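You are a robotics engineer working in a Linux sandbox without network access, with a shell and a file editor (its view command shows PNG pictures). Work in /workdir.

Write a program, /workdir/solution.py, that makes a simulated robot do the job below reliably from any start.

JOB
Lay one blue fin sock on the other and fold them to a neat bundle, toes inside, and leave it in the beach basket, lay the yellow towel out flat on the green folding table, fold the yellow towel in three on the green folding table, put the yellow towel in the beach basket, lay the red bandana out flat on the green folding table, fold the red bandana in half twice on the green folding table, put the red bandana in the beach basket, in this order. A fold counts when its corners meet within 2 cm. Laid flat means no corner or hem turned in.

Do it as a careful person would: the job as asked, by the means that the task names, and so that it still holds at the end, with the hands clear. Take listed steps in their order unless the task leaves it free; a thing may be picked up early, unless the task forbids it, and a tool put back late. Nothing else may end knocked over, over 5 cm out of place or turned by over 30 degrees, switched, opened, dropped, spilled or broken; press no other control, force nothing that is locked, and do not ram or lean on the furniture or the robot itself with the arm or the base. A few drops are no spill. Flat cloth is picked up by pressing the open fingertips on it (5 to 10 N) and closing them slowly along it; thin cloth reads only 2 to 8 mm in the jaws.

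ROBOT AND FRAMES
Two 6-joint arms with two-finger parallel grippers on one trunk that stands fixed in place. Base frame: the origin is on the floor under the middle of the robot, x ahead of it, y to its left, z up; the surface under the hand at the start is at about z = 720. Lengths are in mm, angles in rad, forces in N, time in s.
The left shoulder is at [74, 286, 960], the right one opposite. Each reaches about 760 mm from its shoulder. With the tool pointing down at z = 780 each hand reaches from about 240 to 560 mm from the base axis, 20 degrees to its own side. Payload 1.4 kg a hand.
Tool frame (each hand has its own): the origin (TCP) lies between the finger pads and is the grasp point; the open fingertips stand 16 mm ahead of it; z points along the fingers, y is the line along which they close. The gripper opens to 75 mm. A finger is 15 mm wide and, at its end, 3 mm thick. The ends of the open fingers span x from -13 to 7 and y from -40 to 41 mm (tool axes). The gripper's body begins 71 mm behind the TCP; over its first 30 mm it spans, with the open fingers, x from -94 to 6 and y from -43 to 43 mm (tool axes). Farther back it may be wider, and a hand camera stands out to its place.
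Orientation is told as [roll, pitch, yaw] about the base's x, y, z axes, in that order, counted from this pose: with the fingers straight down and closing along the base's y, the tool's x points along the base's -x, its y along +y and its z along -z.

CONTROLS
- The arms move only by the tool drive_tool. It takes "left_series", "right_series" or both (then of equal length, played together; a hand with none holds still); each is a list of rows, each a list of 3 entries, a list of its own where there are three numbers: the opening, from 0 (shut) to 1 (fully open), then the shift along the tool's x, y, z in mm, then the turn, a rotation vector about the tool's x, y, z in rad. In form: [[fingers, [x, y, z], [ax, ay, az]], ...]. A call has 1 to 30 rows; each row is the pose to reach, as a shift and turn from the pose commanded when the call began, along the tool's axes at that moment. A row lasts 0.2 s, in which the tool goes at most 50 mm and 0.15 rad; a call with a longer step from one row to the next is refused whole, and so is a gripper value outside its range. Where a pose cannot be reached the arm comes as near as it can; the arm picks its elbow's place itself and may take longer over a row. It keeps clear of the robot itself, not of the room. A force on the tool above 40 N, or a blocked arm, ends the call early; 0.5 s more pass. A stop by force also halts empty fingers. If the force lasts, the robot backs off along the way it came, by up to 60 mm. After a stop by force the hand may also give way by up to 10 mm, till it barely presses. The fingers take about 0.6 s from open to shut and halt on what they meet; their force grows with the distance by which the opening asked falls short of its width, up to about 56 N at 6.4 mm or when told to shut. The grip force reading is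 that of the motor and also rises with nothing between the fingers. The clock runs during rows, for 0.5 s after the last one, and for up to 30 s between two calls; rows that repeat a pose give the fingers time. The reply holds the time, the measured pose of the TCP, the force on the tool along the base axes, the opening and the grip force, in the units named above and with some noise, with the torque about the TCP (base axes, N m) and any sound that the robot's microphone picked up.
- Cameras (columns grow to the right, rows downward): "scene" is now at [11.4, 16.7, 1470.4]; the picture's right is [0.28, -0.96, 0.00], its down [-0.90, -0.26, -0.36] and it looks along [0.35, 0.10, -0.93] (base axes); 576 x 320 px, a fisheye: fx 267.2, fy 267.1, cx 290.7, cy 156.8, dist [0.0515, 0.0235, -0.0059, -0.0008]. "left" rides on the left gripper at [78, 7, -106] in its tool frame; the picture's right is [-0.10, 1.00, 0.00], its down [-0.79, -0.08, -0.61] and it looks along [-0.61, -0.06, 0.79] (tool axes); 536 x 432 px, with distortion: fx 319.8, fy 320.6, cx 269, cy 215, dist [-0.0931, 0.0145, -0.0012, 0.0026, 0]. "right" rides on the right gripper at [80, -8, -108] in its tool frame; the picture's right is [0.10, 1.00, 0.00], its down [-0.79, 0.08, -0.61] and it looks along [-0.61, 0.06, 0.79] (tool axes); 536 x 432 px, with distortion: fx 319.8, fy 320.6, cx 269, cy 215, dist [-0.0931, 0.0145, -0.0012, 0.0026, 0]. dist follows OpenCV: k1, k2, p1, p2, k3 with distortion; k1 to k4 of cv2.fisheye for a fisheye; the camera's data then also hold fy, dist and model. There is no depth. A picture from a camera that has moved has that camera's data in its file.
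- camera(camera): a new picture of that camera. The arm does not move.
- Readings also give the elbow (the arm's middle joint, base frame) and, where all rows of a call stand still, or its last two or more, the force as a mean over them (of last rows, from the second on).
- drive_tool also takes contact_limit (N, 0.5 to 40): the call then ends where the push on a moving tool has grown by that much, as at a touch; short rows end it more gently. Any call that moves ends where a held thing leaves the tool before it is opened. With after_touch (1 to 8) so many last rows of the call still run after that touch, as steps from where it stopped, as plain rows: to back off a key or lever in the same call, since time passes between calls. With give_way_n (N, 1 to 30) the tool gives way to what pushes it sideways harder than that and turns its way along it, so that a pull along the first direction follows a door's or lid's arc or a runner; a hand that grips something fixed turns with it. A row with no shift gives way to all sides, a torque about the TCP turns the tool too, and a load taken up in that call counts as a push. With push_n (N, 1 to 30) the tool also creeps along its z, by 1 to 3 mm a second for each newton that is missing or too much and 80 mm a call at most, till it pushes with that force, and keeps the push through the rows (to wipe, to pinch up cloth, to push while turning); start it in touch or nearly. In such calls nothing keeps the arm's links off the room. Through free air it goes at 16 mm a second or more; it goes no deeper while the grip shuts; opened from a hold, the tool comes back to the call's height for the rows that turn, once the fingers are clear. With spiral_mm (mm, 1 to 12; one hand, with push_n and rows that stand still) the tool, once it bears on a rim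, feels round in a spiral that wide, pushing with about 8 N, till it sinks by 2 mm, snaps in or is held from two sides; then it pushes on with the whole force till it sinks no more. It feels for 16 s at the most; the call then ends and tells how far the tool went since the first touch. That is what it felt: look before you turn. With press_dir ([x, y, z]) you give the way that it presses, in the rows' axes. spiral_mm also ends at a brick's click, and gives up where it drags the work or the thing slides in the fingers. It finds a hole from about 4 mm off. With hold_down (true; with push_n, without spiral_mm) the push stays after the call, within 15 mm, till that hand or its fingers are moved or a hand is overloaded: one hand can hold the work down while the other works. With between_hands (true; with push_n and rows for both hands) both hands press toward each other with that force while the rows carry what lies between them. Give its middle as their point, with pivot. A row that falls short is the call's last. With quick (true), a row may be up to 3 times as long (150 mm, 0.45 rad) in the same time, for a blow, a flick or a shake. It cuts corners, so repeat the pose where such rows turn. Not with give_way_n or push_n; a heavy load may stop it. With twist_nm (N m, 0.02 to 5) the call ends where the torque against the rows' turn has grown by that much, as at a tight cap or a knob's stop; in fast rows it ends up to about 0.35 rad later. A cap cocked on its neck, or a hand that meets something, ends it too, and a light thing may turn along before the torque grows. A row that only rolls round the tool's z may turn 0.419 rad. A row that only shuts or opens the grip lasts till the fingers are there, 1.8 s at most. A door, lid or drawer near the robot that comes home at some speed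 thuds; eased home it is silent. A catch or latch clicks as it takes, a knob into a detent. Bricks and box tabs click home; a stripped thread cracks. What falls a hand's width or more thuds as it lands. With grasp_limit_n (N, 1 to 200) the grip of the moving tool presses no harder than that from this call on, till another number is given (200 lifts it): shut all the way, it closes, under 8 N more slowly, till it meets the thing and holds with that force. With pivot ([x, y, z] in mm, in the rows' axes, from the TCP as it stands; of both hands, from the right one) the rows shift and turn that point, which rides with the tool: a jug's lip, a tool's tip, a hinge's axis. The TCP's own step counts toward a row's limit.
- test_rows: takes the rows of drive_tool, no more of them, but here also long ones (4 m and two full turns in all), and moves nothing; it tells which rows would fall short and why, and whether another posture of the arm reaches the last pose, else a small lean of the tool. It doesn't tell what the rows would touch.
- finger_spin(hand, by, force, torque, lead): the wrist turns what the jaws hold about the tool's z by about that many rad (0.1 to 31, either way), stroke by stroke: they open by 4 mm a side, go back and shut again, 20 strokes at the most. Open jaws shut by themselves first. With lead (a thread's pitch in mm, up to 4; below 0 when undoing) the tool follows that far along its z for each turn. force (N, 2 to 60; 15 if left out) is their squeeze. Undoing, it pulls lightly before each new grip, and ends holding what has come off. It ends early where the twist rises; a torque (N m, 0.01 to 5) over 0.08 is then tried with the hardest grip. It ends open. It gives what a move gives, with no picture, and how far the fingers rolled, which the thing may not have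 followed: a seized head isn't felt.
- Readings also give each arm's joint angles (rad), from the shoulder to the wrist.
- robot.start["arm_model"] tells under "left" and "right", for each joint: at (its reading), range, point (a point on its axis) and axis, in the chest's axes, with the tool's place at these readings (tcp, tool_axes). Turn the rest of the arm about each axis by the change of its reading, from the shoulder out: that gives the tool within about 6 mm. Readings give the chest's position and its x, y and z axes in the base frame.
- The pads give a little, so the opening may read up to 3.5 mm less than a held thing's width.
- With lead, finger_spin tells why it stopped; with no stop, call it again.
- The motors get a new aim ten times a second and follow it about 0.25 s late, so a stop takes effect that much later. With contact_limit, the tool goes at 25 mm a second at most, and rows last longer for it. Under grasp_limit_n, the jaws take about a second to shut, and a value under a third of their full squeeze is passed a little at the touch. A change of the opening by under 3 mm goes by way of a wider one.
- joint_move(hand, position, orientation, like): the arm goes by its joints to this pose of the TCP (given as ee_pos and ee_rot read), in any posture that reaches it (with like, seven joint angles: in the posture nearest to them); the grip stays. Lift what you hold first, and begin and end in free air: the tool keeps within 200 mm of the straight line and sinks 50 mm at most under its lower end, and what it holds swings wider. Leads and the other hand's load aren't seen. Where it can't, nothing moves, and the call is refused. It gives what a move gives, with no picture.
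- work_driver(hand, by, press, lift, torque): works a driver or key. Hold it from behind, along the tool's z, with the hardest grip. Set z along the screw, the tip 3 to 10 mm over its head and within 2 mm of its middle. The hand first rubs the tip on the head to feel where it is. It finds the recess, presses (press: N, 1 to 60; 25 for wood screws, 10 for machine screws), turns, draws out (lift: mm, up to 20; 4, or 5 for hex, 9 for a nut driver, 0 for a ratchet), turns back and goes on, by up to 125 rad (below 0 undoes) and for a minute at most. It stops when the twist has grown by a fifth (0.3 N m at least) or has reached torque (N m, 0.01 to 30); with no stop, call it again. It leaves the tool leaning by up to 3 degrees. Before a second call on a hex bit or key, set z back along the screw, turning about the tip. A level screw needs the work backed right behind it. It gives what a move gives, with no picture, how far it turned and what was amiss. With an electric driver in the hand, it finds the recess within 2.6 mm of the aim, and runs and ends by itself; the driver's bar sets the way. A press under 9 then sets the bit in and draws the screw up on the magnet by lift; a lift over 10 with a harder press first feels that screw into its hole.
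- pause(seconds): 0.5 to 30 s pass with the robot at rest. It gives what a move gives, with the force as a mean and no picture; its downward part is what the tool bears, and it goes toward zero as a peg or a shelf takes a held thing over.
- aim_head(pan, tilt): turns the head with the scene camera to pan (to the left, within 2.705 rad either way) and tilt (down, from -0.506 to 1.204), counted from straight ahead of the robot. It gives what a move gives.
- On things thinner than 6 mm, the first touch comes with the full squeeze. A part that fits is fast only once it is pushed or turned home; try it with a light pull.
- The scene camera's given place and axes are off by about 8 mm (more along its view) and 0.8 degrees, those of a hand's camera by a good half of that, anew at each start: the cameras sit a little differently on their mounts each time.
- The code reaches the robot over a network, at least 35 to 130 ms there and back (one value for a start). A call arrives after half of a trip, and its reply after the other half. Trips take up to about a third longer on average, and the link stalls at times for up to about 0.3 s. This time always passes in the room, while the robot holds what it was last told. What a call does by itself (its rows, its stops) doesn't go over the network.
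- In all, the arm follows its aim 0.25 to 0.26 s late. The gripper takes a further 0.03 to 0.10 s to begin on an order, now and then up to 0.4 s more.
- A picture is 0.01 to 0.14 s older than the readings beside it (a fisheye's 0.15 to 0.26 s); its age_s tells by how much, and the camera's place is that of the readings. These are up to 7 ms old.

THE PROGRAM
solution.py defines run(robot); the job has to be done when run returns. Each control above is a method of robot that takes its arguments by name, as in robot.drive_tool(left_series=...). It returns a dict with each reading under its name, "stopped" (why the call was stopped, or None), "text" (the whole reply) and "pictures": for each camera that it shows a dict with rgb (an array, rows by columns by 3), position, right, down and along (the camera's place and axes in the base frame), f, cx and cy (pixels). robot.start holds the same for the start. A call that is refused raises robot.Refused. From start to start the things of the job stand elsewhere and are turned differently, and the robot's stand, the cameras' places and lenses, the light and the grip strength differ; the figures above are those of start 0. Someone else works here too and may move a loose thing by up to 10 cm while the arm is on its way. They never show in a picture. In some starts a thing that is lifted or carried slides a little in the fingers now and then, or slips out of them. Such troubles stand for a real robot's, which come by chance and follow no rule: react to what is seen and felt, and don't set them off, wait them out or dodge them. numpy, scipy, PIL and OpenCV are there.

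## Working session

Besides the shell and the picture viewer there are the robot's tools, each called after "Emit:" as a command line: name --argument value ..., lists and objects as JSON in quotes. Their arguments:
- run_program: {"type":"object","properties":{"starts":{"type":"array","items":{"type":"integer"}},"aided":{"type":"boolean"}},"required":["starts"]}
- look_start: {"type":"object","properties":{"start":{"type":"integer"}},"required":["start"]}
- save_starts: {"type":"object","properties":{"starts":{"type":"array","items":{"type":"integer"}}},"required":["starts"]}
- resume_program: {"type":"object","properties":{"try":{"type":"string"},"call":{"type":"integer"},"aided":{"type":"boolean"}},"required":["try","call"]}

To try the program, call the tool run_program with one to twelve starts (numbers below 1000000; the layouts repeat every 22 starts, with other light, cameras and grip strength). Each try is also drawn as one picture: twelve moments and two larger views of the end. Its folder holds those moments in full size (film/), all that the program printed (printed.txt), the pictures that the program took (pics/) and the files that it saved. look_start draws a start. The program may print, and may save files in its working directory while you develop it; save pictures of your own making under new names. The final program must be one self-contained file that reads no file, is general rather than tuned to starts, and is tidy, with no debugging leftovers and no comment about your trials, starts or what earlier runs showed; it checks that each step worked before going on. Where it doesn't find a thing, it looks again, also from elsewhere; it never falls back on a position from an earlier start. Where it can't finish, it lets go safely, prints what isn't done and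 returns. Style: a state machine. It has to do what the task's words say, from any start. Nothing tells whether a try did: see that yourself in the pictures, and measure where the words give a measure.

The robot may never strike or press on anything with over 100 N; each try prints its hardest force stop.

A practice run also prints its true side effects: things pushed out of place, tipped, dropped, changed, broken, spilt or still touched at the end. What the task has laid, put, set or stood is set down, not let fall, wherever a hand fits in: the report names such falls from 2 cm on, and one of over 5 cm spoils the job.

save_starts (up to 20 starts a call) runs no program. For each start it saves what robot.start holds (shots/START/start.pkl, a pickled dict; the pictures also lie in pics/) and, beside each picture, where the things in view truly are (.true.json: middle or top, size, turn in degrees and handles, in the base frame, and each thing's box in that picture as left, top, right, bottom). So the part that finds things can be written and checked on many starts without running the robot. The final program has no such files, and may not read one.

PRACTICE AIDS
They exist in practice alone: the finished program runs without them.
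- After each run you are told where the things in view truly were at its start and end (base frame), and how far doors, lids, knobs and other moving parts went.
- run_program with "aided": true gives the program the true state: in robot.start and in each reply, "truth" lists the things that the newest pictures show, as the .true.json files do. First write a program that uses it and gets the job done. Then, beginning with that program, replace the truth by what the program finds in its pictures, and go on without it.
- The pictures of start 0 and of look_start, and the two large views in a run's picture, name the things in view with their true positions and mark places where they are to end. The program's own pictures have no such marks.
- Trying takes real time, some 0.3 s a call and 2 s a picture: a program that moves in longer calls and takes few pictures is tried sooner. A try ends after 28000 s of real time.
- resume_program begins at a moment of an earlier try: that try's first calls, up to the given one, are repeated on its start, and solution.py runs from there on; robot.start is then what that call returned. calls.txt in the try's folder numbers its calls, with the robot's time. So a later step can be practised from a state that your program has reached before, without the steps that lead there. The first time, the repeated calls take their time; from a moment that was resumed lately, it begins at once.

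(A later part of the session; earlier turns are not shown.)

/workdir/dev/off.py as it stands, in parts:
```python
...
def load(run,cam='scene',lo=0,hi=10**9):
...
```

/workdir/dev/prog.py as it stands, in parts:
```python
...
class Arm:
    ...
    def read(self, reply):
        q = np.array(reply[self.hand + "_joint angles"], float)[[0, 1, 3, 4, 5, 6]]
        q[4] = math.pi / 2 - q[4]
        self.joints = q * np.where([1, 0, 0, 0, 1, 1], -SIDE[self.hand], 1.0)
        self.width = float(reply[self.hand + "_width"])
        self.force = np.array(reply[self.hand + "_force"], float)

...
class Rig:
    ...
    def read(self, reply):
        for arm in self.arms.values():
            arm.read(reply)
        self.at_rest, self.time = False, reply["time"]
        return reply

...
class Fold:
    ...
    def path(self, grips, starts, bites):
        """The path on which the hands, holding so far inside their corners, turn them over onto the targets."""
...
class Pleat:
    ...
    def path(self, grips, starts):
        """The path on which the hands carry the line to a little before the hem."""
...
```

```bash
cd /workdir; cat > tmp/fin.py <<'E'
import numpy as np
D={66:([[510,277,742],[515,281,748],[503,275,752],[518,281,748]]),68:[[509,-446,750],[494,-454,745],[498,-459,759],[493,-454,754]],70:[[544,-293,749],[537,-312,762],[540,-295,753],[547,-300,748]],71:[[370,-579,746],[377,-583,735],[377,-582,734],[361,-596,753]],74:[[444,-371,734],[449,-394,748],[446,-374,746],[444,-379,742]],78:[[417,-357,746],[406,-345,752],[413,-347,742],[422,-355,744]],79:[[476,-656,742],[466,-679,766],[477,-664,736],[482,-666,739]],80:[[375,-345,755],[372,-359,754],[358,-348,760],[379,-358,762]],82:[[559,307,736],[557,306,727],[545,302,753],[539,303,750]],86:[[370,-418,760],[365,-436,748],[383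,-410,765],[389,-408,763]]}
for s,c in D.items():
    c=np.array(c,float); d=c[:,None]-c; print(s,np.linalg.norm(d[...,:2],axis=-1).max().round(),np.linalg.norm(d,axis=-1).max().round())
E
python3 tmp/fin.py; for s in 66 68 69 70 71 73 74 78 79 80 82 86; do echo == $s; grep -E "READY|DRAWN| IN |BULGE|LAYERS" runs/091_start$s/log.txt | sed 's/np.float64//g; s/array//g' | tail -n +2 | cut -c1-150; done
```

```text
66 16.0 17.0
68 18.0 19.0
70 20.0 24.0
71 21.0 29.0
74 24.0 27.0
78 19.0 20.0
79 25.0 35.0
80 23.0 23.0
82 20.0 29.0
86 37.0 40.0
== 66
[319 460s] READY [293.78 -28.24] -3.13 [168. 302. 175. 300.] T [[5, 299, 9], [18, 13, 6], [-159, 2, 5], [-164, 293, 25]] top 30
[329 479s] READY [470.86   2.34] -3.10 [184. 299. 181. 298.] T [[1, 298, 9], [8, 10, 6], [-176, 5, 5], [-171, 295, 25]] top 30
[339 492s] LAYERS 12.70 0.56 [([-54.,  48., -50.]), ([79., 35., 22.])]
[346 501s] READY [470.72  13.05] -3.09 [175. 302. 178. 299.] T [[7, 302, 9], [5, 10, 7], [-168, 4, 3], [-165, 297, 24]] top 31
[356 514s] LAYERS 12.30 0.72 [([-83.,  43., -24.]), ([68., 44.,  8.])]
[363 523s] READY [468.96  21.35] -3.08 [176. 301. 178. 302.] T [[6, 299, 9], [3, 11, 6], [-168, 1, 4], [-166, 295, 23]] top 31
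[373 536s] LAYERS 6.50 0.69 [([-72.,  46., -38.]), ([62., 45.,  5.])]
[379 546s] DRAWN T [[-90, -198, 3], [-96, -68, 7], [-6, 143, 43], [43, -103, 33]] top 72
[386 553s] IN 0.96 1.01 [174. 321. 185. 322.] T [[-90, -192, 3], [-96, -64, 7], [-2, 151, 52], [42, -101, 32]] top 72
[386 553s] BULGE 28.31 98
[508 740s] READY [295.52 -25.58] 3.13 [175. 300. 177. 299.] T [[-164, 1, 9], [-169, 298, 11], [4, 300, 3], [1, 16, 13]] top 23
[517 757s] READY [430.19  -1.45] -3.14 [180. 301. 181. 300.] T [[-170, -1, 8], [-176, 298, 10], [2, 303, 3], [1, 16, 13]] top 25
[527 768s] LAYERS 7.80 0.61 [([67., 38., 16.]), ([-47.,  44., -47.])]
[533 779s] DRAWN T [[-2, 140, 51], [4, -131, 22], [-172, -133, 7], [-141, 132, 39]] top 65
[540 786s] IN 1.00 0.92 [172. 286. 167. 271.] T [[12, 137, 59], [4, -130, 22], [-172, -131, 7], [-144, 133, 38]] top 70
[540 786s] BULGE 2.76 91
[934 1488s] READY [348.12  -3.73] 3.12 [205. 200. 208. 203.] T [[8, 202, 1], [6, 200, 8], [16, 196, 10], [5, 198, 10]] top 23
[943 1505s] READY [479.    -7.35] -2.36 [203. 210. 206. 208.] T [[1, 205, 1], [0, 203, 7], [10, 200, 9], [-1, 201, 9]] top 23
[956 1525s] DRAWN T [[-7, -124, 22], [-2, -120, 28], [-14, -126, 31], [1, -119, 28]] top 55
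[963 1532s] IN 1.00 1.10 [232. 217. 201. 208.] T [[-7, -124, 22], [-2, -119, 28], [-14, -126, 32], [1, -119, 28]] top 64
== 68
[349 517s] READY [326.05   6.15] 2.96 [180. 302. 179. 307.] T [[-179, 11, 7], [-158, 305, 31], [-3, 299, 3], [-1, 3, 9]] top 31
[358 533s] READY [407.36  -1.34] -3.14 [182. 304. 184. 306.] T [[-179, 8, 7], [-170, 301, 26], [-6, 298, 3], [0, 2, 9]] top 26
[368 545s] LAYERS 12.20 0.93 [([ 65., -32.,  26.]), ([-73., -44.,  -5.])]
[375 554s] READY [408.57  -6.27] -3.14 [182. 302. 183. 304.] T [[-179, 9, 7], [-176, 300, 17], [-13, 294, 3], [0, 2, 9]] top 26
[385 566s] LAYERS 12.30 0.89 [([ 70., -33.,  27.]), ([-76., -43.,  -5.])]
[392 575s] READY [408.81 -13.87] -3.14 [182. 300. 186. 302.] T [[-180, 9, 7], [-179, 299, 17], [-12, 294, 3], [-1, 2, 9]] top 25
[402 587s] LAYERS 13.10 0.88 [([ 72., -29.,  30.]), ([-73., -46., -10.])]
[408 599s] DRAWN T [[28, 132, 21], [-8, -114, 75], [-150, -133, 20], [-151, 139, 44]] top 75
[415 605s] IN 0.98 1.04 [179. 285. 178. 289.] T [[28, 127, 22], [10, -148, 52], [-153, -139, 7], [-153, 132, 43]] top 52
[415 605s] BULGE 4.39 90
[701 1079s] READY [337.16  -6.74] 3.14 [208. 207. 204. 206.] T [[-2, 0, 1], [1, 24, 1], [-6, 13, 8], [1, 14, 1]] top 19
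[714 1102s] DRAWN T [[15, 133, 29], [1, 125, 25], [6, 121, 39], [0, 126, 34]] top 58
[721 1109s] IN 1.00 1.12 [220. 232. 216. 252.] T [[9, 151, 30], [-6, 142, 25], [-2, 137, 39], [-7, 142, 34]] top 52
== 69
[334 513s] READY [341.31 -27.17] -3.06 [177. 307. 182. 302.] T [[-174, 297, 8], [-171, 2, 10], [-2, -3, 3], [3, 291, 3]] top 24
[344 526s] LAYERS 13.80 0.69 [([ 85., -31.,  18.]), ([-75., -52., -18.])]
[351 534s] READY [340.44 -34.35] -3.05 [178. 304. 179. 302.] T [[-168, 297, 10], [-174, 5, 9], [-5, -5, 3], [5, 287, 3]] top 27
[361 546s] LAYERS 9.90 1.00 [([ 79., -35.,  16.]), ([-49., -47., -43.])]
[367 560s] DRAWN T [[15, -126, 64], [35, 144, 20], [-140, 152, 26], [-65, -86, 5]] top 67
[374 566s] IN 1.00 1.00 [163. 283. 177. 282.] T [[36, -130, 46], [35, 144, 20], [-140, 152, 26], [-65, -85, 6]] top 63
[374 566s] BULGE 11.83 92
== 70
[339 496s] READY [330.49   0.64] 3.04 [179. 299. 179. 298.] T [[-177, 2, 9], [-184, 298, 4], [-9, 298, 3], [-7, 1, 4]] top 23
[347 511s] READY [490.1    2.17] 3.12 [183. 299. 182. 297.] T [[-179, 0, 9], [-188, 294, 3], [-9, 296, 3], [-6, 0, 5]] top 24
[357 523s] LAYERS 8.60 0.74 [([ 80., -45.,   6.]), ([-52., -47.,  -7.])]
[363 535s] DRAWN T [[23, 129, 13], [9, -145, 51], [-137, -136, 39], [-154, 139, 22]] top 68
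[370 542s] IN 0.99 0.94 [165. 271. 175. 280.] T [[21, 123, 14], [18, -151, 52], [-141, -144, 36], [-156, 131, 21]] top 68
[370 542s] BULGE 4.68 91
[534 844s] READY [340.07   5.38] 3.14 [211. 201. 207. 204.] T [[-5, 0, 1], [-14, 18, 18], [-2, 3, 7], [-13, 1, 3]] top 18
[547 866s] DRAWN T [[-23, 136, 29], [-28, 117, 42], [-27, 133, 33], [-19, 129, 28]] top 51
[554 874s] IN 1.00 1.14 [220. 249. 221. 235.] T [[-23, 136, 29], [-28, 116, 42], [-27, 133, 33], [-19, 129, 28]] top 64
== 71
[369 519s] READY [303.37 -12.11] -3.14 [183. 302. 180. 302.] T [[-179, 0, 9], [-178, 295, 11], [-6, 297, 4], [3, 1, 3]] top 34
[379 532s] LAYERS 8.10 1.00 [([ 65., -42.,  11.]), ([-68., -44.,   1.])]
[385 544s] DRAWN T [[34, 129, 14], [-3, -143, 53], [-138, -135, 32], [-145, 141, 36]] top 63
[392 551s] IN 1.00 0.91 [157. 270. 168. 270.] T [[34, 129, 14], [20, -137, 52], [-146, -136, 23], [-145, 140, 36]] top 66
[392 551s] BULGE 2.02 90
[599 893s] READY [334.3   -5.56] 3.12 [214. 207. 209. 209.] T [[-2, 4, 12], [-11, -3, 4], [-10, -1, 2], [-14, 23, 18]] top 22
[612 916s] DRAWN T [[23, 125, 26], [30, 121, 15], [30, 122, 14], [15, 108, 33]] top 54
[619 923s] IN 1.00 1.20 [227. 256. 222. 237.] T [[23, 125, 26], [30, 121, 15], [30, 122, 14], [15, 108, 33]] top 73
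== 73
[356 523s] READY [291.86 -13.64] -3.14 [174. 304. 176. 301.] T [[6, 284, 7], [2, -1, 3], [-168, 4, 9], [-160, 291, 39]] top 39
[365 539s] READY [390.69  -0.1 ] -3.14 [182. 301. 186. 300.] T [[3, 285, 7], [0, -1, 3], [-175, 3, 9], [-167, 291, 36]] top 36
[375 551s] LAYERS 11.60 0.63 [([-67., -47., -15.]), ([ 70., -31.,  28.])]
[381 563s] DRAWN T [[-144, -129, 26], [-143, 146, 7], [28, 129, 15], [-4, -131, 61]] top 65
[388 569s] IN 1.00 0.96 [162. 275. 178. 272.] T [[-145, -141, 27], [-147, 135, 7], [27, 120, 14], [9, -141, 63]] top 67
[388 569s] BULGE 4.67 90
== 74
[529 804s] READY [315.12  12.36] 3.03 [172. 299. 170. 306.] T [[-154, 305, 22], [-169, 10, 3], [3, 8, 3], [0, 288, 3]] top 26
[539 815s] LAYERS 8.40 1.00 [([ 58., -35.,  30.]), ([-70., -40.,  -8.])]
[545 826s] DRAWN T [[-22, -144, 45], [1, 129, 27], [-175, 143, 13], [-143, -137, 45]] top 64
[552 833s] IN 1.00 0.93 [157. 283. 163. 283.] T [[-7, -152, 51], [0, 126, 25], [-177, 137, 10], [-150, -140, 40]] top 57
[552 833s] BULGE 14.26 95
[750 1162s] READY [342.65   2.87] -3.13 [210. 204. 206. 206.] T [[0, 4, 1], [-18, 16, 18], [-2, 2, 14], [-6, 7, 9]] top 18
[763 1183s] DRAWN T [[1, 132, 14], [5, 109, 28], [3, 130, 26], [1, 125, 22]] top 53
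[770 1189s] IN 1.00 1.12 [213. 222. 215. 227.] T [[1, 132, 14], [5, 109, 28], [3, 129, 26], [1, 124, 22]] top 60
== 78
[356 545s] READY [324.52  15.55] 3.01 [177. 303. 180. 303.] T [[-172, 3, 3], [-181, 298, 11], [-7, 305, 3], [0, 14, 3]] top 21
[366 558s] LAYERS 11.50 0.68 [([ 77., -46.,  24.]), ([-59., -52., -15.])]
[372 570s] DRAWN T [[30, 129, 7], [7, -129, 58], [-139, -138, 49], [-145, 140, 7]] top 67
[379 576s] IN 1.00 0.92 [168. 268. 165. 270.] T [[29, 124, 7], [20, -125, 60], [-149, -143, 45], [-147, 134, 7]] top 68
[379 576s] BULGE 5.25 91
[740 1182s] READY [326.06  -6.05] 3.07 [215. 203. 213. 205.] T [[-23, 9, 3], [-9, 11, 9], [-16, 8, 1], [-28, 4, 1]] top 21
[753 1204s] DRAWN T [[-32, 120, 26], [-43, 133, 32], [-36, 130, 22], [-27, 122, 24]] top 52
[760 1210s] IN 1.00 1.17 [206. 217. 230. 223.] T [[-32, 120, 26], [-43, 133, 32], [-36, 130, 22], [-27, 122, 24]] top 66
== 79
[311 468s] READY [298.08 -25.19] -3.12 [171. 299. 177. 306.] T [[-164, -7, 16], [-177, 289, 4], [-1, 290, 3], [0, 0, 4]] top 27
[321 480s] LAYERS 7.70 0.99 [([ 80., -34.,  13.]), ([-65., -46., -10.])]
[327 494s] DRAWN T [[22, 136, 19], [10, -84, 84], [-129, -133, 39], [-141, 135, 9]] top 84
[334 501s] IN 0.99 0.95 [164. 292. 163. 275.] T [[22, 136, 19], [26, -49, 21], [-129, -133, 39], [-141, 135, 9]] top 61
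[334 501s] BULGE 5.08 91
[605 964s] READY [320.05  42.99] 2.88 [212. 204. 208. 206.] T [[-2, -1, 7], [-12, 27, 28], [-15, 13, 1], [-15, 2, 5]] top 28
[615 983s] READY [410.63  -4.73] 2.34 [215. 207. 213. 207.] T [[-1, 2, 7], [-13, 27, 27], [-13, 16, 1], [-13, 5, 4]] top 27
[628 1007s] DRAWN T [[23, 133, 21], [15, 110, 46], [25, 125, 16], [30, 124, 19]] top 58
[635 1014s] IN 0.99 1.18 [226. 240. 202. 256.] T [[23, 133, 22], [15, 110, 46], [25, 125, 16], [30, 124, 19]] top 69
== 80
[286 399s] READY [302.52   4.04] 3.08 [181. 303. 182. 309.] T [[-173, 312, 12], [-181, 16, 4], [-1, 10, 4], [7, 297, 3]] top 26
[296 411s] LAYERS 10.80 0.85 [([ 65., -37., -12.]), ([-78., -48., -19.])]
[302 421s] DRAWN T [[-1, -135, 41], [17, 127, 16], [-169, 141, 15], [-154, -135, 37]] top 60
[309 427s] IN 1.00 0.99 [170. 278. 178. 280.] T [[6, -139, 39], [16, 124, 16], [-170, 137, 15], [-157, -139, 36]] top 61
[309 427s] BULGE 2.96 88
[782 1216s] READY [337.65   1.81] -3.13 [212. 201. 211. 207.] T [[-12, 1, 1], [-22, 8, 3], [-4, 11, 6], [-21, 4, 13]] top 30
[795 1237s] DRAWN T [[-6, 131, 35], [-9, 117, 34], [-23, 128, 40], [-2, 119, 42]] top 56
[802 1243s] IN 1.00 1.16 [218. 227. 209. 240.] T [[-6, 131, 35], [-9, 117, 34], [-23, 128, 40], [-2, 118, 42]] top 67
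== 82
[278 425s] READY [325.89   9.54] 3.02 [173. 301. 179. 299.] T [[-170, 6, 3], [-159, 301, 31], [4, 305, 3], [3, 11, 11]] top 31
[286 440s] READY [452.78  -4.39] -3.14 [176. 300. 184. 300.] T [[-174, 10, 3], [-158, 305, 26], [9, 304, 3], [1, 8, 11]] top 26
[296 452s] LAYERS 6.80 0.59 [([80., 31., 16.]), ([-53.,  47., -34.])]
[302 463s] DRAWN T [[12, 139, 45], [-7, -133, 46], [-164, -143, 17], [-142, 131, 32]] top 67
[309 470s] IN 0.97 0.97 [176. 290. 162. 290.] T [[18, 148, 45], [-10, -123, 44], [-167, -130, 15], [-142, 146, 31]] top 60
[309 470s] BULGE 5.28 91
[503 808s] READY [346.89   8.13] 3.13 [209. 210. 210. 204.] T [[-6, 214, 6], [-7, 217, 1], [9, 202, 19], [9, 195, 13]] top 23
[512 825s] READY [497.5   -5.77] -2.34 [206. 215. 211. 211.] T [[-7, 213, 8], [-6, 215, 1], [5, 199, 19], [7, 193, 13]] top 23
[525 846s] DRAWN T [[26, -124, 15], [24, -125, 6], [12, -128, 33], [6, -127, 30]] top 54
[532 853s] IN 1.00 1.21 [224. 241. 217. 284.] T [[26, -124, 16], [24, -125, 7], [12, -128, 33], [6, -127, 30]] top 63
== 86
[355 480s] READY [314.1   10.31] 3.09 [166. 298. 177. 302.] T [[-176, 290, 3], [-155, -3, 22], [0, 1, 3], [3, 291, 3]] top 26
[365 493s] LAYERS 6.20 0.63 [([ 80., -38.,  21.]), ([-55., -54., -28.])]
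[371 504s] DRAWN T [[18, -132, 44], [20, 130, 36], [-125, 134, 63], [-190, -80, 7]] top 64
[378 511s] IN 1.00 0.97 [186. 277. 202. 278.] T [[17, -138, 39], [20, 128, 35], [-127, 132, 61], [-190, -82, 7]] top 61
[378 511s] BULGE 16.95 98
[591 878s] READY [341.35 -14.43] 3.11 [211. 214. 208. 208.] T [[1, 14, 5], [-12, 33, 4], [-1, 0, 5], [-3, -2, 1]] top 16
[604 900s] DRAWN T [[-29, 134, 40], [-34, 116, 28], [-16, 142, 45], [-10, 144, 43]] top 51
[611 906s] IN 1.00 1.13 [217. 256. 210. 247.] T [[-29, 134, 40], [-34, 116, 28], [-16, 142, 45], [-10, 144, 43]] top 63
```

```bash
cd /workdir && python3 - <<'E'
from PIL import Image
import glob
S=[66,68,70,71,74,78,79,80,82,86,69,73]
W=Image.new('RGB',(330*6,330*4))
for i,s in enumerate(S):
    for j,k in enumerate(('intowel','inbandana')):
        f=sorted(glob.glob(f'runs/091_start{s}/dbg/*{k}.jpg'))
        if f: W.paste(Image.open(f[-1]).crop((90,90,570,570)).resize((330,330)),(330*(i%6),330*(2*(i//6)+j)))
W.save('tmp/a.png')
E
```

```text
(no output)
```

View /workdir/tmp/a.png

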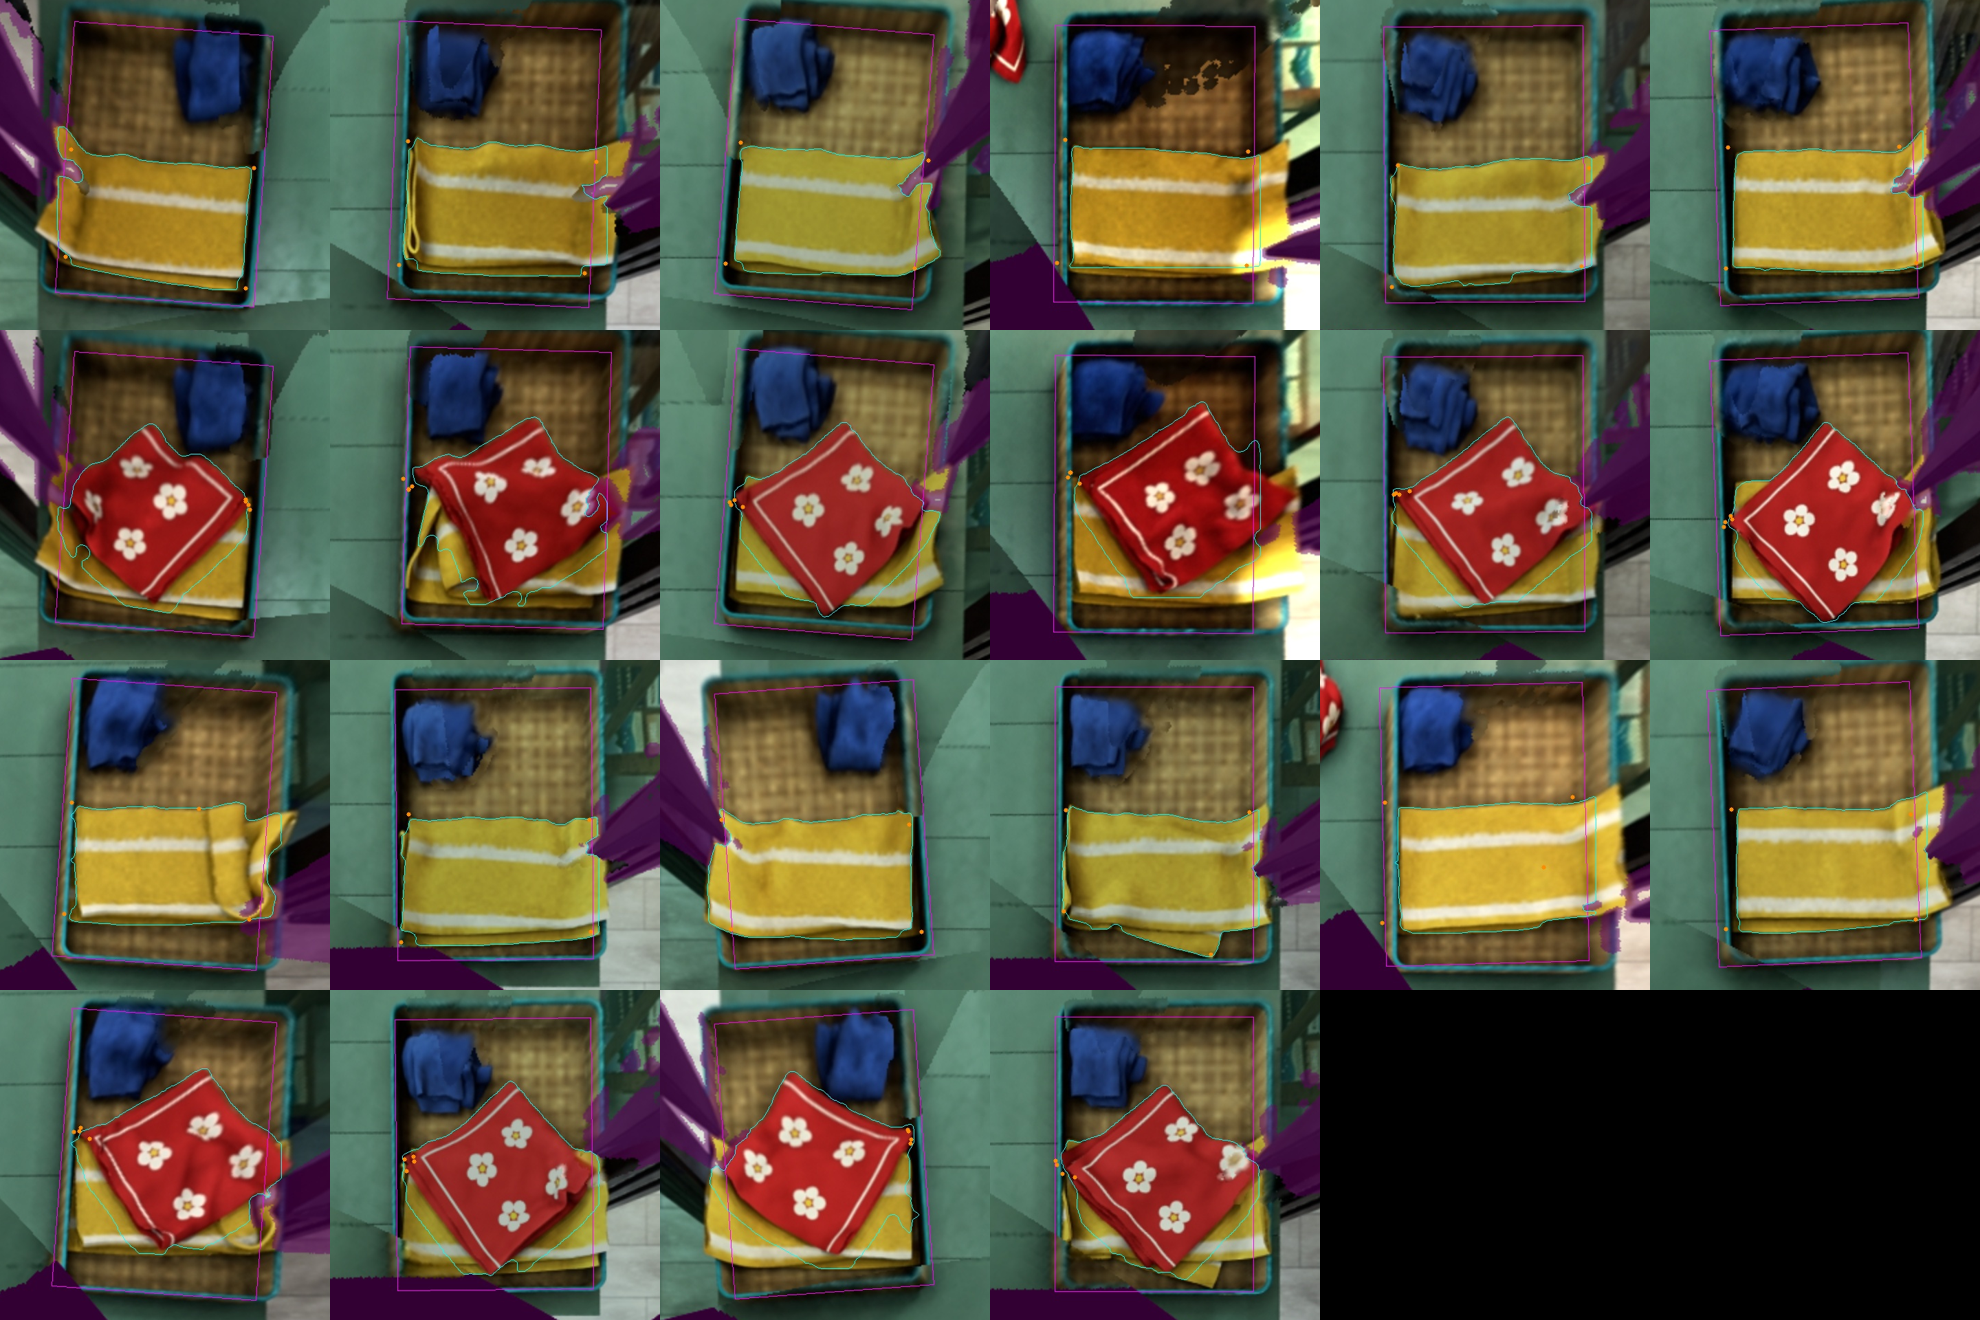

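```bash
cd /workdir && cat tmp/f2.py; python3 tmp/f2.py 0 091 | cut -c1-200; python3 tmp/f2.py 1 091 | cut -c1-220
```

```text
import sys,glob,pickle,re,numpy as np
np.set_printoptions(suppress=True,precision=0,linewidth=200)
def corners(d,n,after=True):
    fs=sorted(glob.glob(d+'/meta/*.pkl'))
    ns=[int(f[-8:-4]) for f in fs]
    order=[(k,f) for k,f in zip(ns,fs) if k>=n] if after else [(k,f) for k,f in zip(ns,fs) if k<=n][::-1]
    for k,f in order:
        m=pickle.load(open(f,'rb'))
        for t in m['truth'] or []:
            if t['name'].startswith('red') and 'own_corners' in t: return k,np.array(t['own_corners'])
    return None,None
idx=sys.argv[1]
for run in sys.argv[2:]:
  for d in sorted(glob.glob('runs/%s_*'%run)):
    L=open(d+'/log.txt').read().split('\n')
    for i,l in enumerate(L):
        m=re.match(r'\[(\d+) \d+s\] fold '+idx,l)
        if not m: continue
        n=int(m.group(1))
        nx=next((j for j in range(i+1,len(L)) if 'QUAD' in L[j]),None)
        if nx is None or not any('FOLDED' in x for x in L[i:nx]): continue
        n2=int(re.match(r'\[(\d+)',L[nx]).group(1))
        _,A=corners(d,n,False);_,B=corners(d,n2)
        mv=np.linalg.norm((B-A)[:,:2],axis=1); o=np.argsort(mv); lo,up=o[:2],o[2:]
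        pin=[re.findall(r"PINCH bandana ([\d.]+)",x)[0] for x in L[i:nx] if 'PINCH' in x]
        if idx=='1':
            s=np.sign(A[lo,1].mean()-0)
            f=lambda v:(v[...,:2]*[-1,-s]).round().astype(int).tolist()
            print(d[5:],n,'lo0',A[lo,:2].mean(0),'dlo',f(A[lo[1]]-A[lo[0]]),'dup',f(A[up[1]]-A[up[0]]),'len %d'%(A[up,0].mean()-A[lo,0].mean()),'| lo',f(B[lo]-A[lo].mean(0)),'up',f(B[up]-A[lo].mean(0)),'spread %d'%np.linalg.norm(B[:,None,:2]-B[:,:2],axis=-1).max(),pin)
        else:
            lo=lo[np.argsort(A[lo,1])]; up=up[np.argsort(A[up,1])]
            f=lambda v:(v[...,:2]*[[1,1],[1,-1]]).round().astype(int).tolist()
            print(d[5:],n,'lo moved',f(B[lo]-A[lo]),'up-lo',f(B[up]-B[lo]),pin)
091_start66 665 lo moved [[4, 6], [-3, -8]] up-lo [[0, -5], [25, 19]] ['0.00', '12.00']
091_start66 871 lo moved [[22, -1], [3, -13]] up-lo [[-8, 9], [1, -1]] ['0.00']
091_start68 637 lo moved [[15, 4], [15, 2]] up-lo [[-6, 10], [22, 7]] ['0.00']
091_start69 681 lo moved [[14, 5], [29, -7]] up-lo [[1, 15], [-3, 4]] ['0.00']
091_start70 473 lo moved [[27, -6], [12, 8]] up-lo [[-7, 0], [-2, 16]] ['0.00']
091_start71 472 lo moved [[8, 2], [10, -6]] up-lo [[1, -2], [23, 13]] ['0.00', '12.00']
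091_start71 539 lo moved [[25, -2], [19, 0]] up-lo [[4, 0], [3, 3]] ['0.00']
091_start73 503 lo moved [[14, 2], [18, -5]] up-lo [[-4, 11], [6, 0]] ['0.00']
091_start73 681 lo moved [[-10, -14], [26, 22]] up-lo [[26, 19], [-19, -8]] ['0.00', '12.00', '6.00', '18.00']
091_start73 924 lo moved [[17, -6], [14, 7]] up-lo [[10, 7], [-5, 12]] ['0.00']
091_start73 1101 lo moved [[11, -2], [25, -7]] up-lo [[-5, 12], [2, 0]] ['0.00']
091_start74 689 lo moved [[26, 0], [5, 5]] up-lo [[-4, -1], [-9, 15]] ['0.00']
091_start78 458 lo moved [[1, -6], [32, 8]] up-lo [[12, 10], [-29, -6]] ['0.00', '12.00']
091_start78 678 lo moved [[19, -8], [33, 11]] up-lo [[4, 27], [1, 16]] ['0.00']
091_start79 488 lo moved [[17, -6], [20, -3]] up-lo [[7, 0], [2, 13]] ['0.00']
091_start80 386 lo moved [[14, 2], [18, 7]] up-lo [[10, 9], [-4, 2]] ['0.00']
091_start80 588 lo moved [[-2, -13], [8, 17]] up-lo [[-5, 10], [12, 3]] ['0.00', '12.00', '6.00', '18.00']
091_start80 720 lo moved [[17, 1], [12, 2]] up-lo [[-16, -14], [-7, 19]] ['0.00']
091_start82 426 lo moved [[10, 3], [22, 5]] up-lo [[0, 3], [2, 15]] ['0.00']
091_start86 526 lo moved [[20, -1], [26, 4]] up-lo [[-7, 17], [2, 0]] ['0.00']
091_start66 705 lo0 [ 236. -106.] dlo [5, 1] dup [16, -27] len 410 | lo [[-2, -4], [6, -2]] up [[-176, 184], [-2, -4]] spread 260 ['3.00']
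091_start66 905 lo0 [238. -90.] dlo [-11, 6] dup [-1, 0] len 405 | lo [[-2, -15], [-4, -13]] up [[-4, -11], [6, -9]] spread 11 ['3.00']
091_start68 673 lo0 [234.  87.] dlo [4, 24] dup [-11, -5] len 401 | lo [[-3, -8], [0, 16]] up [[0, 6], [-7, 5]] spread 24 ['3.00']
091_start69 714 lo0 [238.  97.] dlo [-2, 4] dup [-16, 2] len 402 | lo [[-4, -5], [-3, -5]] up [[5, 14], [11, 18]] spread 27 ['3.00', '6.00', '12.00']
091_start70 506 lo0 [246. 106.] dlo [-15, 3] dup [1, 5] len 403 | lo [[6, 0], [-2, 2]] up [[-4, 18], [8, 4]] spread 20 ['3.00']
091_start71 571 lo0 [236. 108.] dlo [-2, -3] dup [1, -5] len 405 | lo [[-4, 8], [-5, 6]] up [[-7, 32], [4, 12]] spread 26 ['3.00']
091_start73 548 lo0 [231.  98.] dlo [-6, 3] dup [-11, -4] len 410 | lo [[1, -6], [-5, -4]] up [[-2, -2], [-6, -10]] spread 8 ['3.00']
091_start73 738 lo0 [252. 118.] dlo [8, 20] dup [17, -30] len 397 | lo [[1, -4], [12, 8]] up [[-107, 182], [76, 74]] spread 215 ['3.00']
091_start73 958 lo0 [245. 112.] dlo [-10, 8] dup [5, -11] len 403 | lo [[-9, -16], [-13, -13]] up [[-3, -11], [11, -8]] spread 24 ['3.00', '6.00']
091_start74 722 lo0 [242. 104.] dlo [13, -9] dup [1, 2] len 404 | lo [[0, 8], [6, 6]] up [[-14, 18], [4, 4]] spread 22 ['3.00']
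091_start78 500 lo0 [232.  82.] dlo [1, 34] dup [-10, 12] len 407 | lo [[18, -41], [20, -10]] up [[12, -9], [22, -12]] spread 32 ['3.00', '6.00']
091_start78 712 lo0 [241.  91.] dlo [14, -2] dup [-27, 4] len 388 | lo [[-15, -5], [-3, -2]] up [[-10, 0], [4, 1]] spread 19 ['3.00']
091_start79 522 lo0 [238.  87.] dlo [9, 2] dup [2, -9] len 405 | lo [[0, 4], [0, 15]] up [[0, 29], [12, 2]] spread 29 ['3.00', '6.00', '12.00']
091_start80 419 lo0 [254. 114.] dlo [-2, 4] dup [9, -10] len 408 | lo [[-13, -15], [-16, -14]] up [[-150, 75], [7, -14]] spread 180 ['3.00']
091_start80 753 lo0 [250. 104.] dlo [13, -9] dup [-12, 15] len 405 | lo [[-2, 12], [8, 6]] up [[-2, 8], [16, 16]] spread 18 ['3.00']
091_start82 461 lo0 [240. -93.] dlo [4, -2] dup [-15, 2] len 403 | lo [[-10, -8], [-11, -11]] up [[5, 12], [5, 5]] spread 28 ['3.00', '6.00']
091_start86 562 lo0 [241.  93.] dlo [-2, 0] dup [-20, -6] len 405 | lo [[-2, 0], [-4, -2]] up [[-12, 33], [0, 13]] spread 35 ['3.00']
```

```bash
cd /workdir && for s in 68 70 71 74 79 82 86; do echo == $s; tac runs/091_start$s/log.txt | sed '/lay the bandana out flat DONE/q' | tac | grep -E "QUAD|FOLDED|BORDER|PINCH" | sed 's/np.float64//g; s/array//g; s/  */ /g; s/, /,/g' | cut -c1-190 | head -n -1; done
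```

```text
== 68
[637 962s] QUAD 0 [452. -10.] 0.00 [410. 420. 418. 416.] [ 4. -2. 4. 11.] 0.00 T [[-411,405,1],[-6,413,9],[0,6,11],[-412,12,1]] top 11
[646 974s] PINCH bandana 0.00 0.04 [(([245.,186.]),(-0.17),(0.7),1.6,1.6,'#0:4'),(([ 249.,-200.]),(0.52),(0.7),3.2,2.1,'#3:10')]
[650 984s] FOLDED T [[14,411,18],[-4,416,1],[-5,7,1],[-12,12,21]] top 21
[661 1008s] QUAD 0 [580. -10.] -0.05 [201. 408. 204. 410.] [ 2. 4. -1. -1.] 5.90 T [[-7,401,12],[-30,407,1],[-5,7,8],[-12,17,22]] top 22
[662 1008s] QUAD 1 [580. -10.] 1.52 [408. 204. 410. 201.] [ 4. -1. -1. 2.] 5.89 T [[-7,3,12],[-1,25,1],[-401,1,8],[-392,7,22]] top 22
[673 1029s] QUAD 1 [444. -1.] -3.11 [421. 207. 420. 205.] [ 7. 2. 1. -6.] 4.71 T [[-6,-1,9],[-1,23,1],[-411,1,7],[-400,6,22]] top 22
[681 1041s] PINCH bandana 3.00 0.05 [(([637.,98.]),(-0.0),(0.6),2.5,2.5,'#2:10'),(([642.,-71.]),(0.17),(0.6),2.7,2.7,'#2:119')]
[688 1054s] FOLDED T [[-14,-6,3],[-11,19,1],[-25,28,13],[-14,11,3]] top 27
[700 1079s] QUAD 1 [337. -7.] -3.14 [208. 207. 204. 206.] [ 2. -0. -2. -2.] 0.40 T [[-2,0,1],[1,24,1],[-6,13,8],[1,14,1]] top 19
[700 1079s] BORDER 173 [18.17 24.17 28.17] 0
== 70
[473 726s] QUAD 0 [474. 14.] -0.02 [416. 415. 404. 411.] [6. 1. 2. 2.] 3.09 T [[2,406,1],[4,3,1],[-409,4,6],[-404,404,1]] top 13
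[482 738s] PINCH bandana 0.00 0.04 [(([279.,203.]),(-0.52),(0.5),4.0,1.7,'#3:6'),(([ 268.,-173.]),(0.35),(0.5),3.1,1.9,'#2:6')]
[486 748s] FOLDED T [[-1,406,1],[12,0,1],[-3,1,24],[-5,394,17]] top 24
[497 771s] QUAD 0 [593. 0.] 0.01 [202. 409. 210. 408.] [ 2. -3. 1. 7.] 4.76 T [[0,406,1],[6,5,1],[-1,5,18],[-2,390,13]] top 18
[498 771s] QUAD 1 [593. 0.] 1.58 [408. 210. 408. 202.] [-3. 1. 7. 2.] 3.52 T [[-2,1,1],[-403,-4,1],[-403,3,18],[-18,3,13]] top 18
[506 789s] QUAD 1 [447. 3.] -3.14 [420. 198. 420. 206.] [ 5. -1. 1. 5.] 1.21 T [[-3,-3,1],[-414,0,1],[-413,5,17],[-18,0,13]] top 17
[514 805s] PINCH bandana 3.00 0.05 [(([640.,94.]),(-0.17),(0.6),4.2,2.7,'#1:5'),(([643.,-84.]),(0.17),(0.6),3.0,3.0,'#1:122')]
[521 818s] FOLDED T [[-12,-4,1],[-26,22,19],[-12,3,13],[-21,-2,3]] top 23
[533 844s] QUAD 1 [340. 5.] 3.14 [211. 201. 207. 205.] [-2. 2. -2. 2.] 0.00 T [[-5,0,1],[-14,18,18],[-2,3,7],[-13,1,3]] top 18
[533 844s] BORDER 168 [18.02 22.12 27.27] 0
== 71
[539 786s] QUAD 0 [475. -4.] -0.00 [420. 418. 417. 418.] [ 6. 6. -3. 1.] 3.31 T [[-416,10,7],[-415,421,8],[-4,415,13],[-12,16,1]] top 13
[547 796s] PINCH bandana 0.00 0.04 [(([271.,198.]),(-0.35),(0.5),1.6,1.6,'#1:22'),(([ 273.,-191.]),(0.35),(0.5),1.9,1.8,'#0:11')]
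[551 806s] FOLDED T [[-2,12,7],[-1,417,6],[3,417,2],[-4,13,1]] top 11
[562 829s] QUAD 0 [598. -4.] 0.00 [212. 408. 203. 409.] [ 6. -2. -2. 4.] 6.43 T [[-2,8,3],[1,406,5],[-2,409,3],[-6,8,1]] top 15
[563 829s] QUAD 1 [598. -4.] 1.57 [408. 203. 409. 212.] [-2. -2. 4. 7.] 6.46 T [[-400,4,3],[-2,1,5],[1,4,3],[-400,8,1]] top 15
[571 846s] QUAD 1 [440. -3.] 3.14 [418. 208. 420. 206.] [-0. 2. 5. 2.] 3.68 T [[-411,-4,4],[-7,-5,7],[-5,-2,6],[-412,1,1]] top 9
[579 857s] PINCH bandana 3.00 0.05 [(([636.,88.]),(0.0),(0.6),2.4,2.4,'#3:5'),(([640.,-92.]),(0.0),(0.6),2.3,2.3,'#3:134')]
[586 869s] FOLDED T [[-14,2,17],[-17,-6,5],[-15,-3,3],[-35,34,14]] top 32
[598 893s] QUAD 1 [334. -6.] 3.12 [214. 207. 209. 209.] [-0. 5. 7. 1.] 0.00 T [[-2,4,12],[-11,-2,4],[-10,0,2],[-14,23,18]] top 22
[598 893s] BORDER 142 [20.94 28.91 35.52] 0
== 74
[689 1053s] QUAD 0 [468. -2.] 0.01 [416. 416. 416. 416.] [ 0. 5. -3. 4.] 0.10 T [[1,413,8],[-2,11,1],[-415,-1,2],[-410,413,1]] top 12
[697 1064s] PINCH bandana 0.00 0.04 [(([265.,190.]),(-0.35),(0.5),2.1,2.1,'#3:8'),(([ 270.,-196.]),(0.35),(0.5),3.9,1.7,'#2:10')]
[701 1074s] FOLDED T [[0,414,1],[5,10,1],[-1,8,13],[-13,406,17]] top 17
[712 1097s] QUAD 0 [583. -8.] 0.06 [204. 403. 208. 405.] [ 2. -1. -2. 6.] 5.31 T [[3,405,1],[1,7,1],[-3,6,8],[-6,390,15]] top 16
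[713 1097s] QUAD 1 [583. -8.] 1.63 [403. 208. 405. 204.] [-1. -2. 6. 2.] 5.27 T [[2,-1,1],[-396,2,1],[-396,6,8],[-13,9,15]] top 16
[722 1116s] QUAD 1 [446. 2.] 3.14 [422. 200. 418. 204.] [ 2. -2. 1. 1.] 2.79 T [[0,-3,1],[-411,-4,1],[-410,-2,6],[-13,6,15]] top 15
[730 1127s] PINCH bandana 3.00 0.05 [(([641.,94.]),(-0.17),(0.6),2.3,2.3,'#1:7'),(([640.,-87.]),(0.17),(0.6),2.5,2.5,'#1:130')]
[737 1139s] FOLDED T [[-8,-4,1],[-41,25,15],[-15,1,16],[-18,2,13]] top 33
[749 1162s] QUAD 1 [343. 3.] -3.13 [210. 204. 206. 206.] [-2. 3. -2. 1.] 0.09 T [[0,4,1],[-18,16,18],[-2,2,14],[-5,7,9]] top 18
[749 1162s] BORDER 175 [19.47 23.65 27.96] 0
== 79
[488 779s] QUAD 0 [466. -10.] -0.05 [420. 417. 417. 418.] [2. 7. 8. 4.] 1.51 T [[-416,3,1],[-8,15,1],[-4,405,1],[-411,416,1]] top 14
[497 791s] PINCH bandana 0.00 0.04 [(([272.,193.]),(-0.52),(0.5),2.4,2.4,'#3:7'),(([ 259.,-191.]),(0.17),(0.5),1.6,1.6,'#0:8')]
[501 802s] FOLDED T [[-9,4,24],[-7,7,1],[2,407,1],[3,399,25]] top 25
[512 825s] QUAD 0 [599. -16.] -0.07 [203. 408. 199. 405.] [ 0. -2. 1. 1.] 8.02 T [[-7,5,11],[-14,5,1],[-16,404,1],[-13,392,21]] top 21
[513 825s] QUAD 1 [599. -16.] 1.50 [408. 199. 405. 203.] [-2. 1. -0. 1.] 8.00 T [[-403,6,11],[-403,13,1],[-4,15,1],[-16,12,21]] top 21
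[522 846s] QUAD 1 [445. 0.] -3.10 [425. 203. 424. 203.] [ 0. 13. 2. -5.] 2.99 T [[-415,1,11],[-417,10,1],[-6,10,1],[-15,9,22]] top 22
[530 858s] PINCH bandana 3.00 0.05 [(([635.,100.]),(0.0),(0.6),2.2,1.8,'#0:22'),(([647.,-78.]),(0.35),(0.6),2.8,2.7,'#0:109')]
[544 875s] PINCH bandana 6.00 0.07 [(([635.,100.]),(0.0),(0.6),1.8,1.8,'#0:14')]
[557 891s] PINCH bandana 12.00 0.04 [(([633.,89.]),(0.0),(0.6),4.1,3.8,'#1:9')]
[563 904s] FOLDED T [[-19,-1,15],[-35,38,24],[-16,12,1],[-18,3,14]] top 28
[576 931s] QUAD 1 [334. -9.] -3.12 [210. 204. 209. 207.] [ 4. 5. -1. -2.] 0.92 T [[0,3,9],[-12,30,28],[-11,16,1],[-12,5,6]] top 28
[576 931s] BORDER 191 [13.42 19.68 35.56] 0
[592 951s] QUAD 1 [320. 43.] 2.88 [212. 204. 208. 206.] [1. 1. 7. 1.] 0.20 T [[-2,-2,7],[-12,27,28],[-14,13,1],[-14,1,5]] top 28
[592 951s] BORDER 169 [13.76 19.95 31.43] 0
== 82
[418 654s] QUAD 0 [450. 11.] 0.07 [415. 418. 407. 412.] [3. 3. 4. 7.] 0.00 T [[-416,7,1],[-4,4,2],[-4,414,4],[-408,405,12]] top 13
[426 669s] QUAD 0 [489. 6.] -0.00 [418. 418. 414. 408.] [2. 4. 4. 9.] 0.00 T [[-419,8,1],[-6,2,1],[-3,413,3],[-410,405,12]] top 14
[434 680s] PINCH bandana 0.00 0.04 [(([282.,196.]),(-0.35),(0.5),3.0,3.0,'#3:11'),(([ 275.,-180.]),(0.35),(0.5),1.8,2.4,'#0:14')]
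[438 690s] FOLDED T [[-13,6,6],[-12,4,1],[-4,413,4],[-1,407,10]] top 17
[451 718s] QUAD 0 [606. 5.] -0.05 [213. 406. 201. 406.] [ 3. -1. 4. 4.] 9.08 T [[-6,4,11],[-6,1,1],[-10,405,1],[-7,390,10]] top 18
[452 718s] QUAD 1 [606. 5.] -1.62 [406. 213. 406. 201.] [ 4. 3. -1. 4.] 9.08 T [[-6,207,11],[-3,207,1],[-406,203,1],[-391,205,10]] top 18
[461 739s] QUAD 1 [451. 6.] 3.09 [419. 203. 417. 202.] [-8. 0. 1. 1.] 4.88 T [[-8,206,11],[-4,208,1],[-417,198,6],[-402,200,11]] top 18
[469 751s] PINCH bandana 3.00 0.05 [(([640.,84.]),(-0.35),(0.6),2.9,2.9,'#3:122'),(([637.,-97.]),(0.17),(0.6),1.8,1.8,'#3:9')]
[483 766s] PINCH bandana 6.00 0.07 [(([638.,-95.]),(0.17),(0.6),2.4,2.4,'#3:10')]
[489 780s] FOLDED T [[-23,210,11],[-21,213,1],[-40,172,39],[-14,185,15]] top 39
[502 808s] QUAD 1 [347. 8.] 3.12 [209. 210. 210. 204.] [-1. 4. 9. -1.] 0.00 T [[-7,215,6],[-8,218,1],[9,202,19],[9,195,13]] top 23
[502 808s] BORDER 201 [13.53 19.7 27.77] 0
== 86
[526 755s] QUAD 0 [476. 6.] -0.06 [416. 415. 407. 416.] [ 1. 3. -0. 3.] 0.39 T [[0,5,1],[-418,5,1],[-410,418,5],[-21,409,1]] top 15
[535 766s] PINCH bandana 0.00 0.04 [(([285.,209.]),(-0.52),(0.5),3.8,1.8,'#2:17'),(([ 265.,-172.]),(0.35),(0.5),1.8,1.8,'#1:6')]
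[539 776s] FOLDED T [[6,2,1],[-3,18,13],[-13,415,9],[-14,412,1]] top 15
[552 802s] QUAD 0 [601. -4.] -0.02 [197. 410. 199. 408.] [ 2. 6. -3. -0.] 5.07 T [[-7,4,1],[-14,20,12],[-6,405,5],[-8,405,1]] top 18
[553 802s] QUAD 1 [601. -4.] 1.55 [410. 198. 408. 197.] [ 6. -3. -1. 2.] 4.93 T [[-406,3,1],[-389,10,12],[-5,1,5],[-5,3,1]] top 18
[562 823s] QUAD 1 [448. -16.] 3.11 [418. 198. 411. 204.] [ 6. 0. 1. -7.] 0.12 T [[-416,8,1],[-396,14,12],[0,-2,5],[-2,-2,1]] top 18
[570 838s] PINCH bandana 3.00 0.05 [(([634.,73.]),(-0.35),(0.6),1.7,1.7,'#1:8'),(([ 631.,-108.]),(0.35),(0.5),2.7,2.7,'#0:114')]
[577 851s] FOLDED T [[-31,46,13],[-20,25,4],[-9,-7,5],[-11,-7,1]] top 30
[590 878s] QUAD 1 [341. -14.] 3.11 [211. 214. 208. 208.] [-1. 2. 4. 2.] 0.00 T [[1,14,5],[-12,34,4],[-1,1,5],[-3,-1,1]] top 16
[590 878s] BORDER 171 [17.1 23.97 32.47] 0
```

```bash
cd /workdir && cat dev/off.py; python3 - <<'E'
import sys; sys.path.insert(0,'dev')
import glob,pickle,re,numpy as np,cv2
from PIL import Image
# close-ups after the flatten strokes of second folds in earlier runs
out=[]
for d in sorted(glob.glob('runs/08[0-8]_*'))[::-1]:
    L=open(d+'/log.txt').read().split('\n')
    for i,l in enumerate(L):
        if not re.match(r'\[(\d+) \d+s\] fold 1',l): continue
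        nx=next((j for j in range(i+1,len(L)) if 'QUAD' in L[j]),None)
        if nx is None: continue
        st=[int(re.match(r'\[(\d+)',x)[1]) for x in L[i:nx] if '] stroke' in x]
        n2=int(re.match(r'\[(\d+)',L[nx])[1])
        for f in sorted(glob.glob(d+'/meta/*.pkl')):
            k=int(f[-8:-4])
            if st and st[0]<k<n2:
                m=pickle.load(open(f,'rb'))
                if m['camera']=='scene': continue
                T=[t for t in m['truth'] or [] if t['name'].startswith('red')]
                if not T: continue
                C=np.array(T[0]['own_corners']); tip=np.array(m['reply'][m['camera']+'_ee_pos'])
                if np.linalg.norm((C-tip)[:,:2],axis=1).max()<90: out.append((d[5:],k,m['picture']['rgb'],C))
print(len(out))
W=np.zeros((4*280,6*330,3),'u1')
for i,(d,k,im,C) in enumerate(out[:24]):
    t=np.ascontiguousarray(im[0:280,103:433]); cv2.putText(t,'%s %d sp%d z%d'%(d.replace('_start','/'),k,np.linalg.norm(C[:,None,:2]-C[:,:2],axis=-1).max(),C[:,2].max()-720),(3,16),0,.55,(255,255,0),1,16); W[280*(i//6):280*(i//6+1),330*(i%6):330*(i%6+1)]=t
Image.fromarray(W).save('tmp/a.png')
E
```

```text
"""offline access to the pictures of a run"""
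import sys,glob,pickle,os,numpy as np,cv2
sys.path.insert(0,'/workdir/dev')
import debug
from prog import *
def load(run,cam='scene',lo=0,hi=10**9):
    st=int(run.rstrip('/').split('start')[-1].split('_')[0])
    f=run+'/calib.pkl' if os.path.exists(run+'/calib.pkl') else f'/workdir/dev/cache/{st}.pkl'
    mounts,E,table,basket=pickle.load(open(f,'rb'))
    b=Bench(None); b.table=Rect(*table); b.basket=Rect(*basket)
    for f in sorted(glob.glob(run+'/meta/*.pkl')):
        n=int(f[-8:-4])
        if not lo<=n<=hi: continue
        m=pickle.load(open(f,'rb'))
        if m['camera'] not in cam: continue
        if 'rgb' not in m['picture']:
            k=sorted(glob.glob(run+'/meta/*.pkl')).index(f)
            pics=sorted([p for p in glob.glob(run+'/pics/*.png') if not os.path.basename(p).startswith('000')],key=lambda p:int(os.path.basename(p).split('_')[0]))
            pics=pics[len(pics)-len(glob.glob(run+'/meta/*.pkl')):]
            m['picture']['rgb']=cv2.imread(pics[k])[...,::-1]
        v=View(m['picture']); v.balance(np.array([90.,132,112])); c=m['camera']
        if c=='scene': v=v.remounted(mounts['scene'])
        else:
            a=Arm(c,m['reply']); a.errors=E[c]; v=hand_view(v,c,a.joints,a.errors,mounts[c]); v.hidden=gripper_mask(v,*a.frame(),a.width)
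        T={}
        for t in m['truth'] or []:
            if 'own_corners' in t: T.setdefault(t['name'].split()[0],[]).append(t)
        yield n,v,b,T
def chart(v,b,step=2.0,height=3.0):
    low,_,high,_=b.table.corners(margin=30); return Chart(v,low,high,step,height)
def sheet(ims,cols,w=None):
    if w: ims=[cv2.resize(i,(w,int(i.shape[0]*w/i.shape[1])),interpolation=cv2.INTER_AREA) for i in ims]
    H=max(i.shape[0] for i in ims); W=max(i.shape[1] for i in ims)
    ims=[np.pad(i,((0,H-i.shape[0]),(0,W-i.shape[1]),(0,0))) for i in ims]
    while len(ims)%cols: ims.append(ims[0]*0)
    cv2.imwrite('/workdir/tmp/a.png',np.vstack([np.hstack(ims[i:i+cols]) for i in range(0,len(ims),cols)]))
4
```

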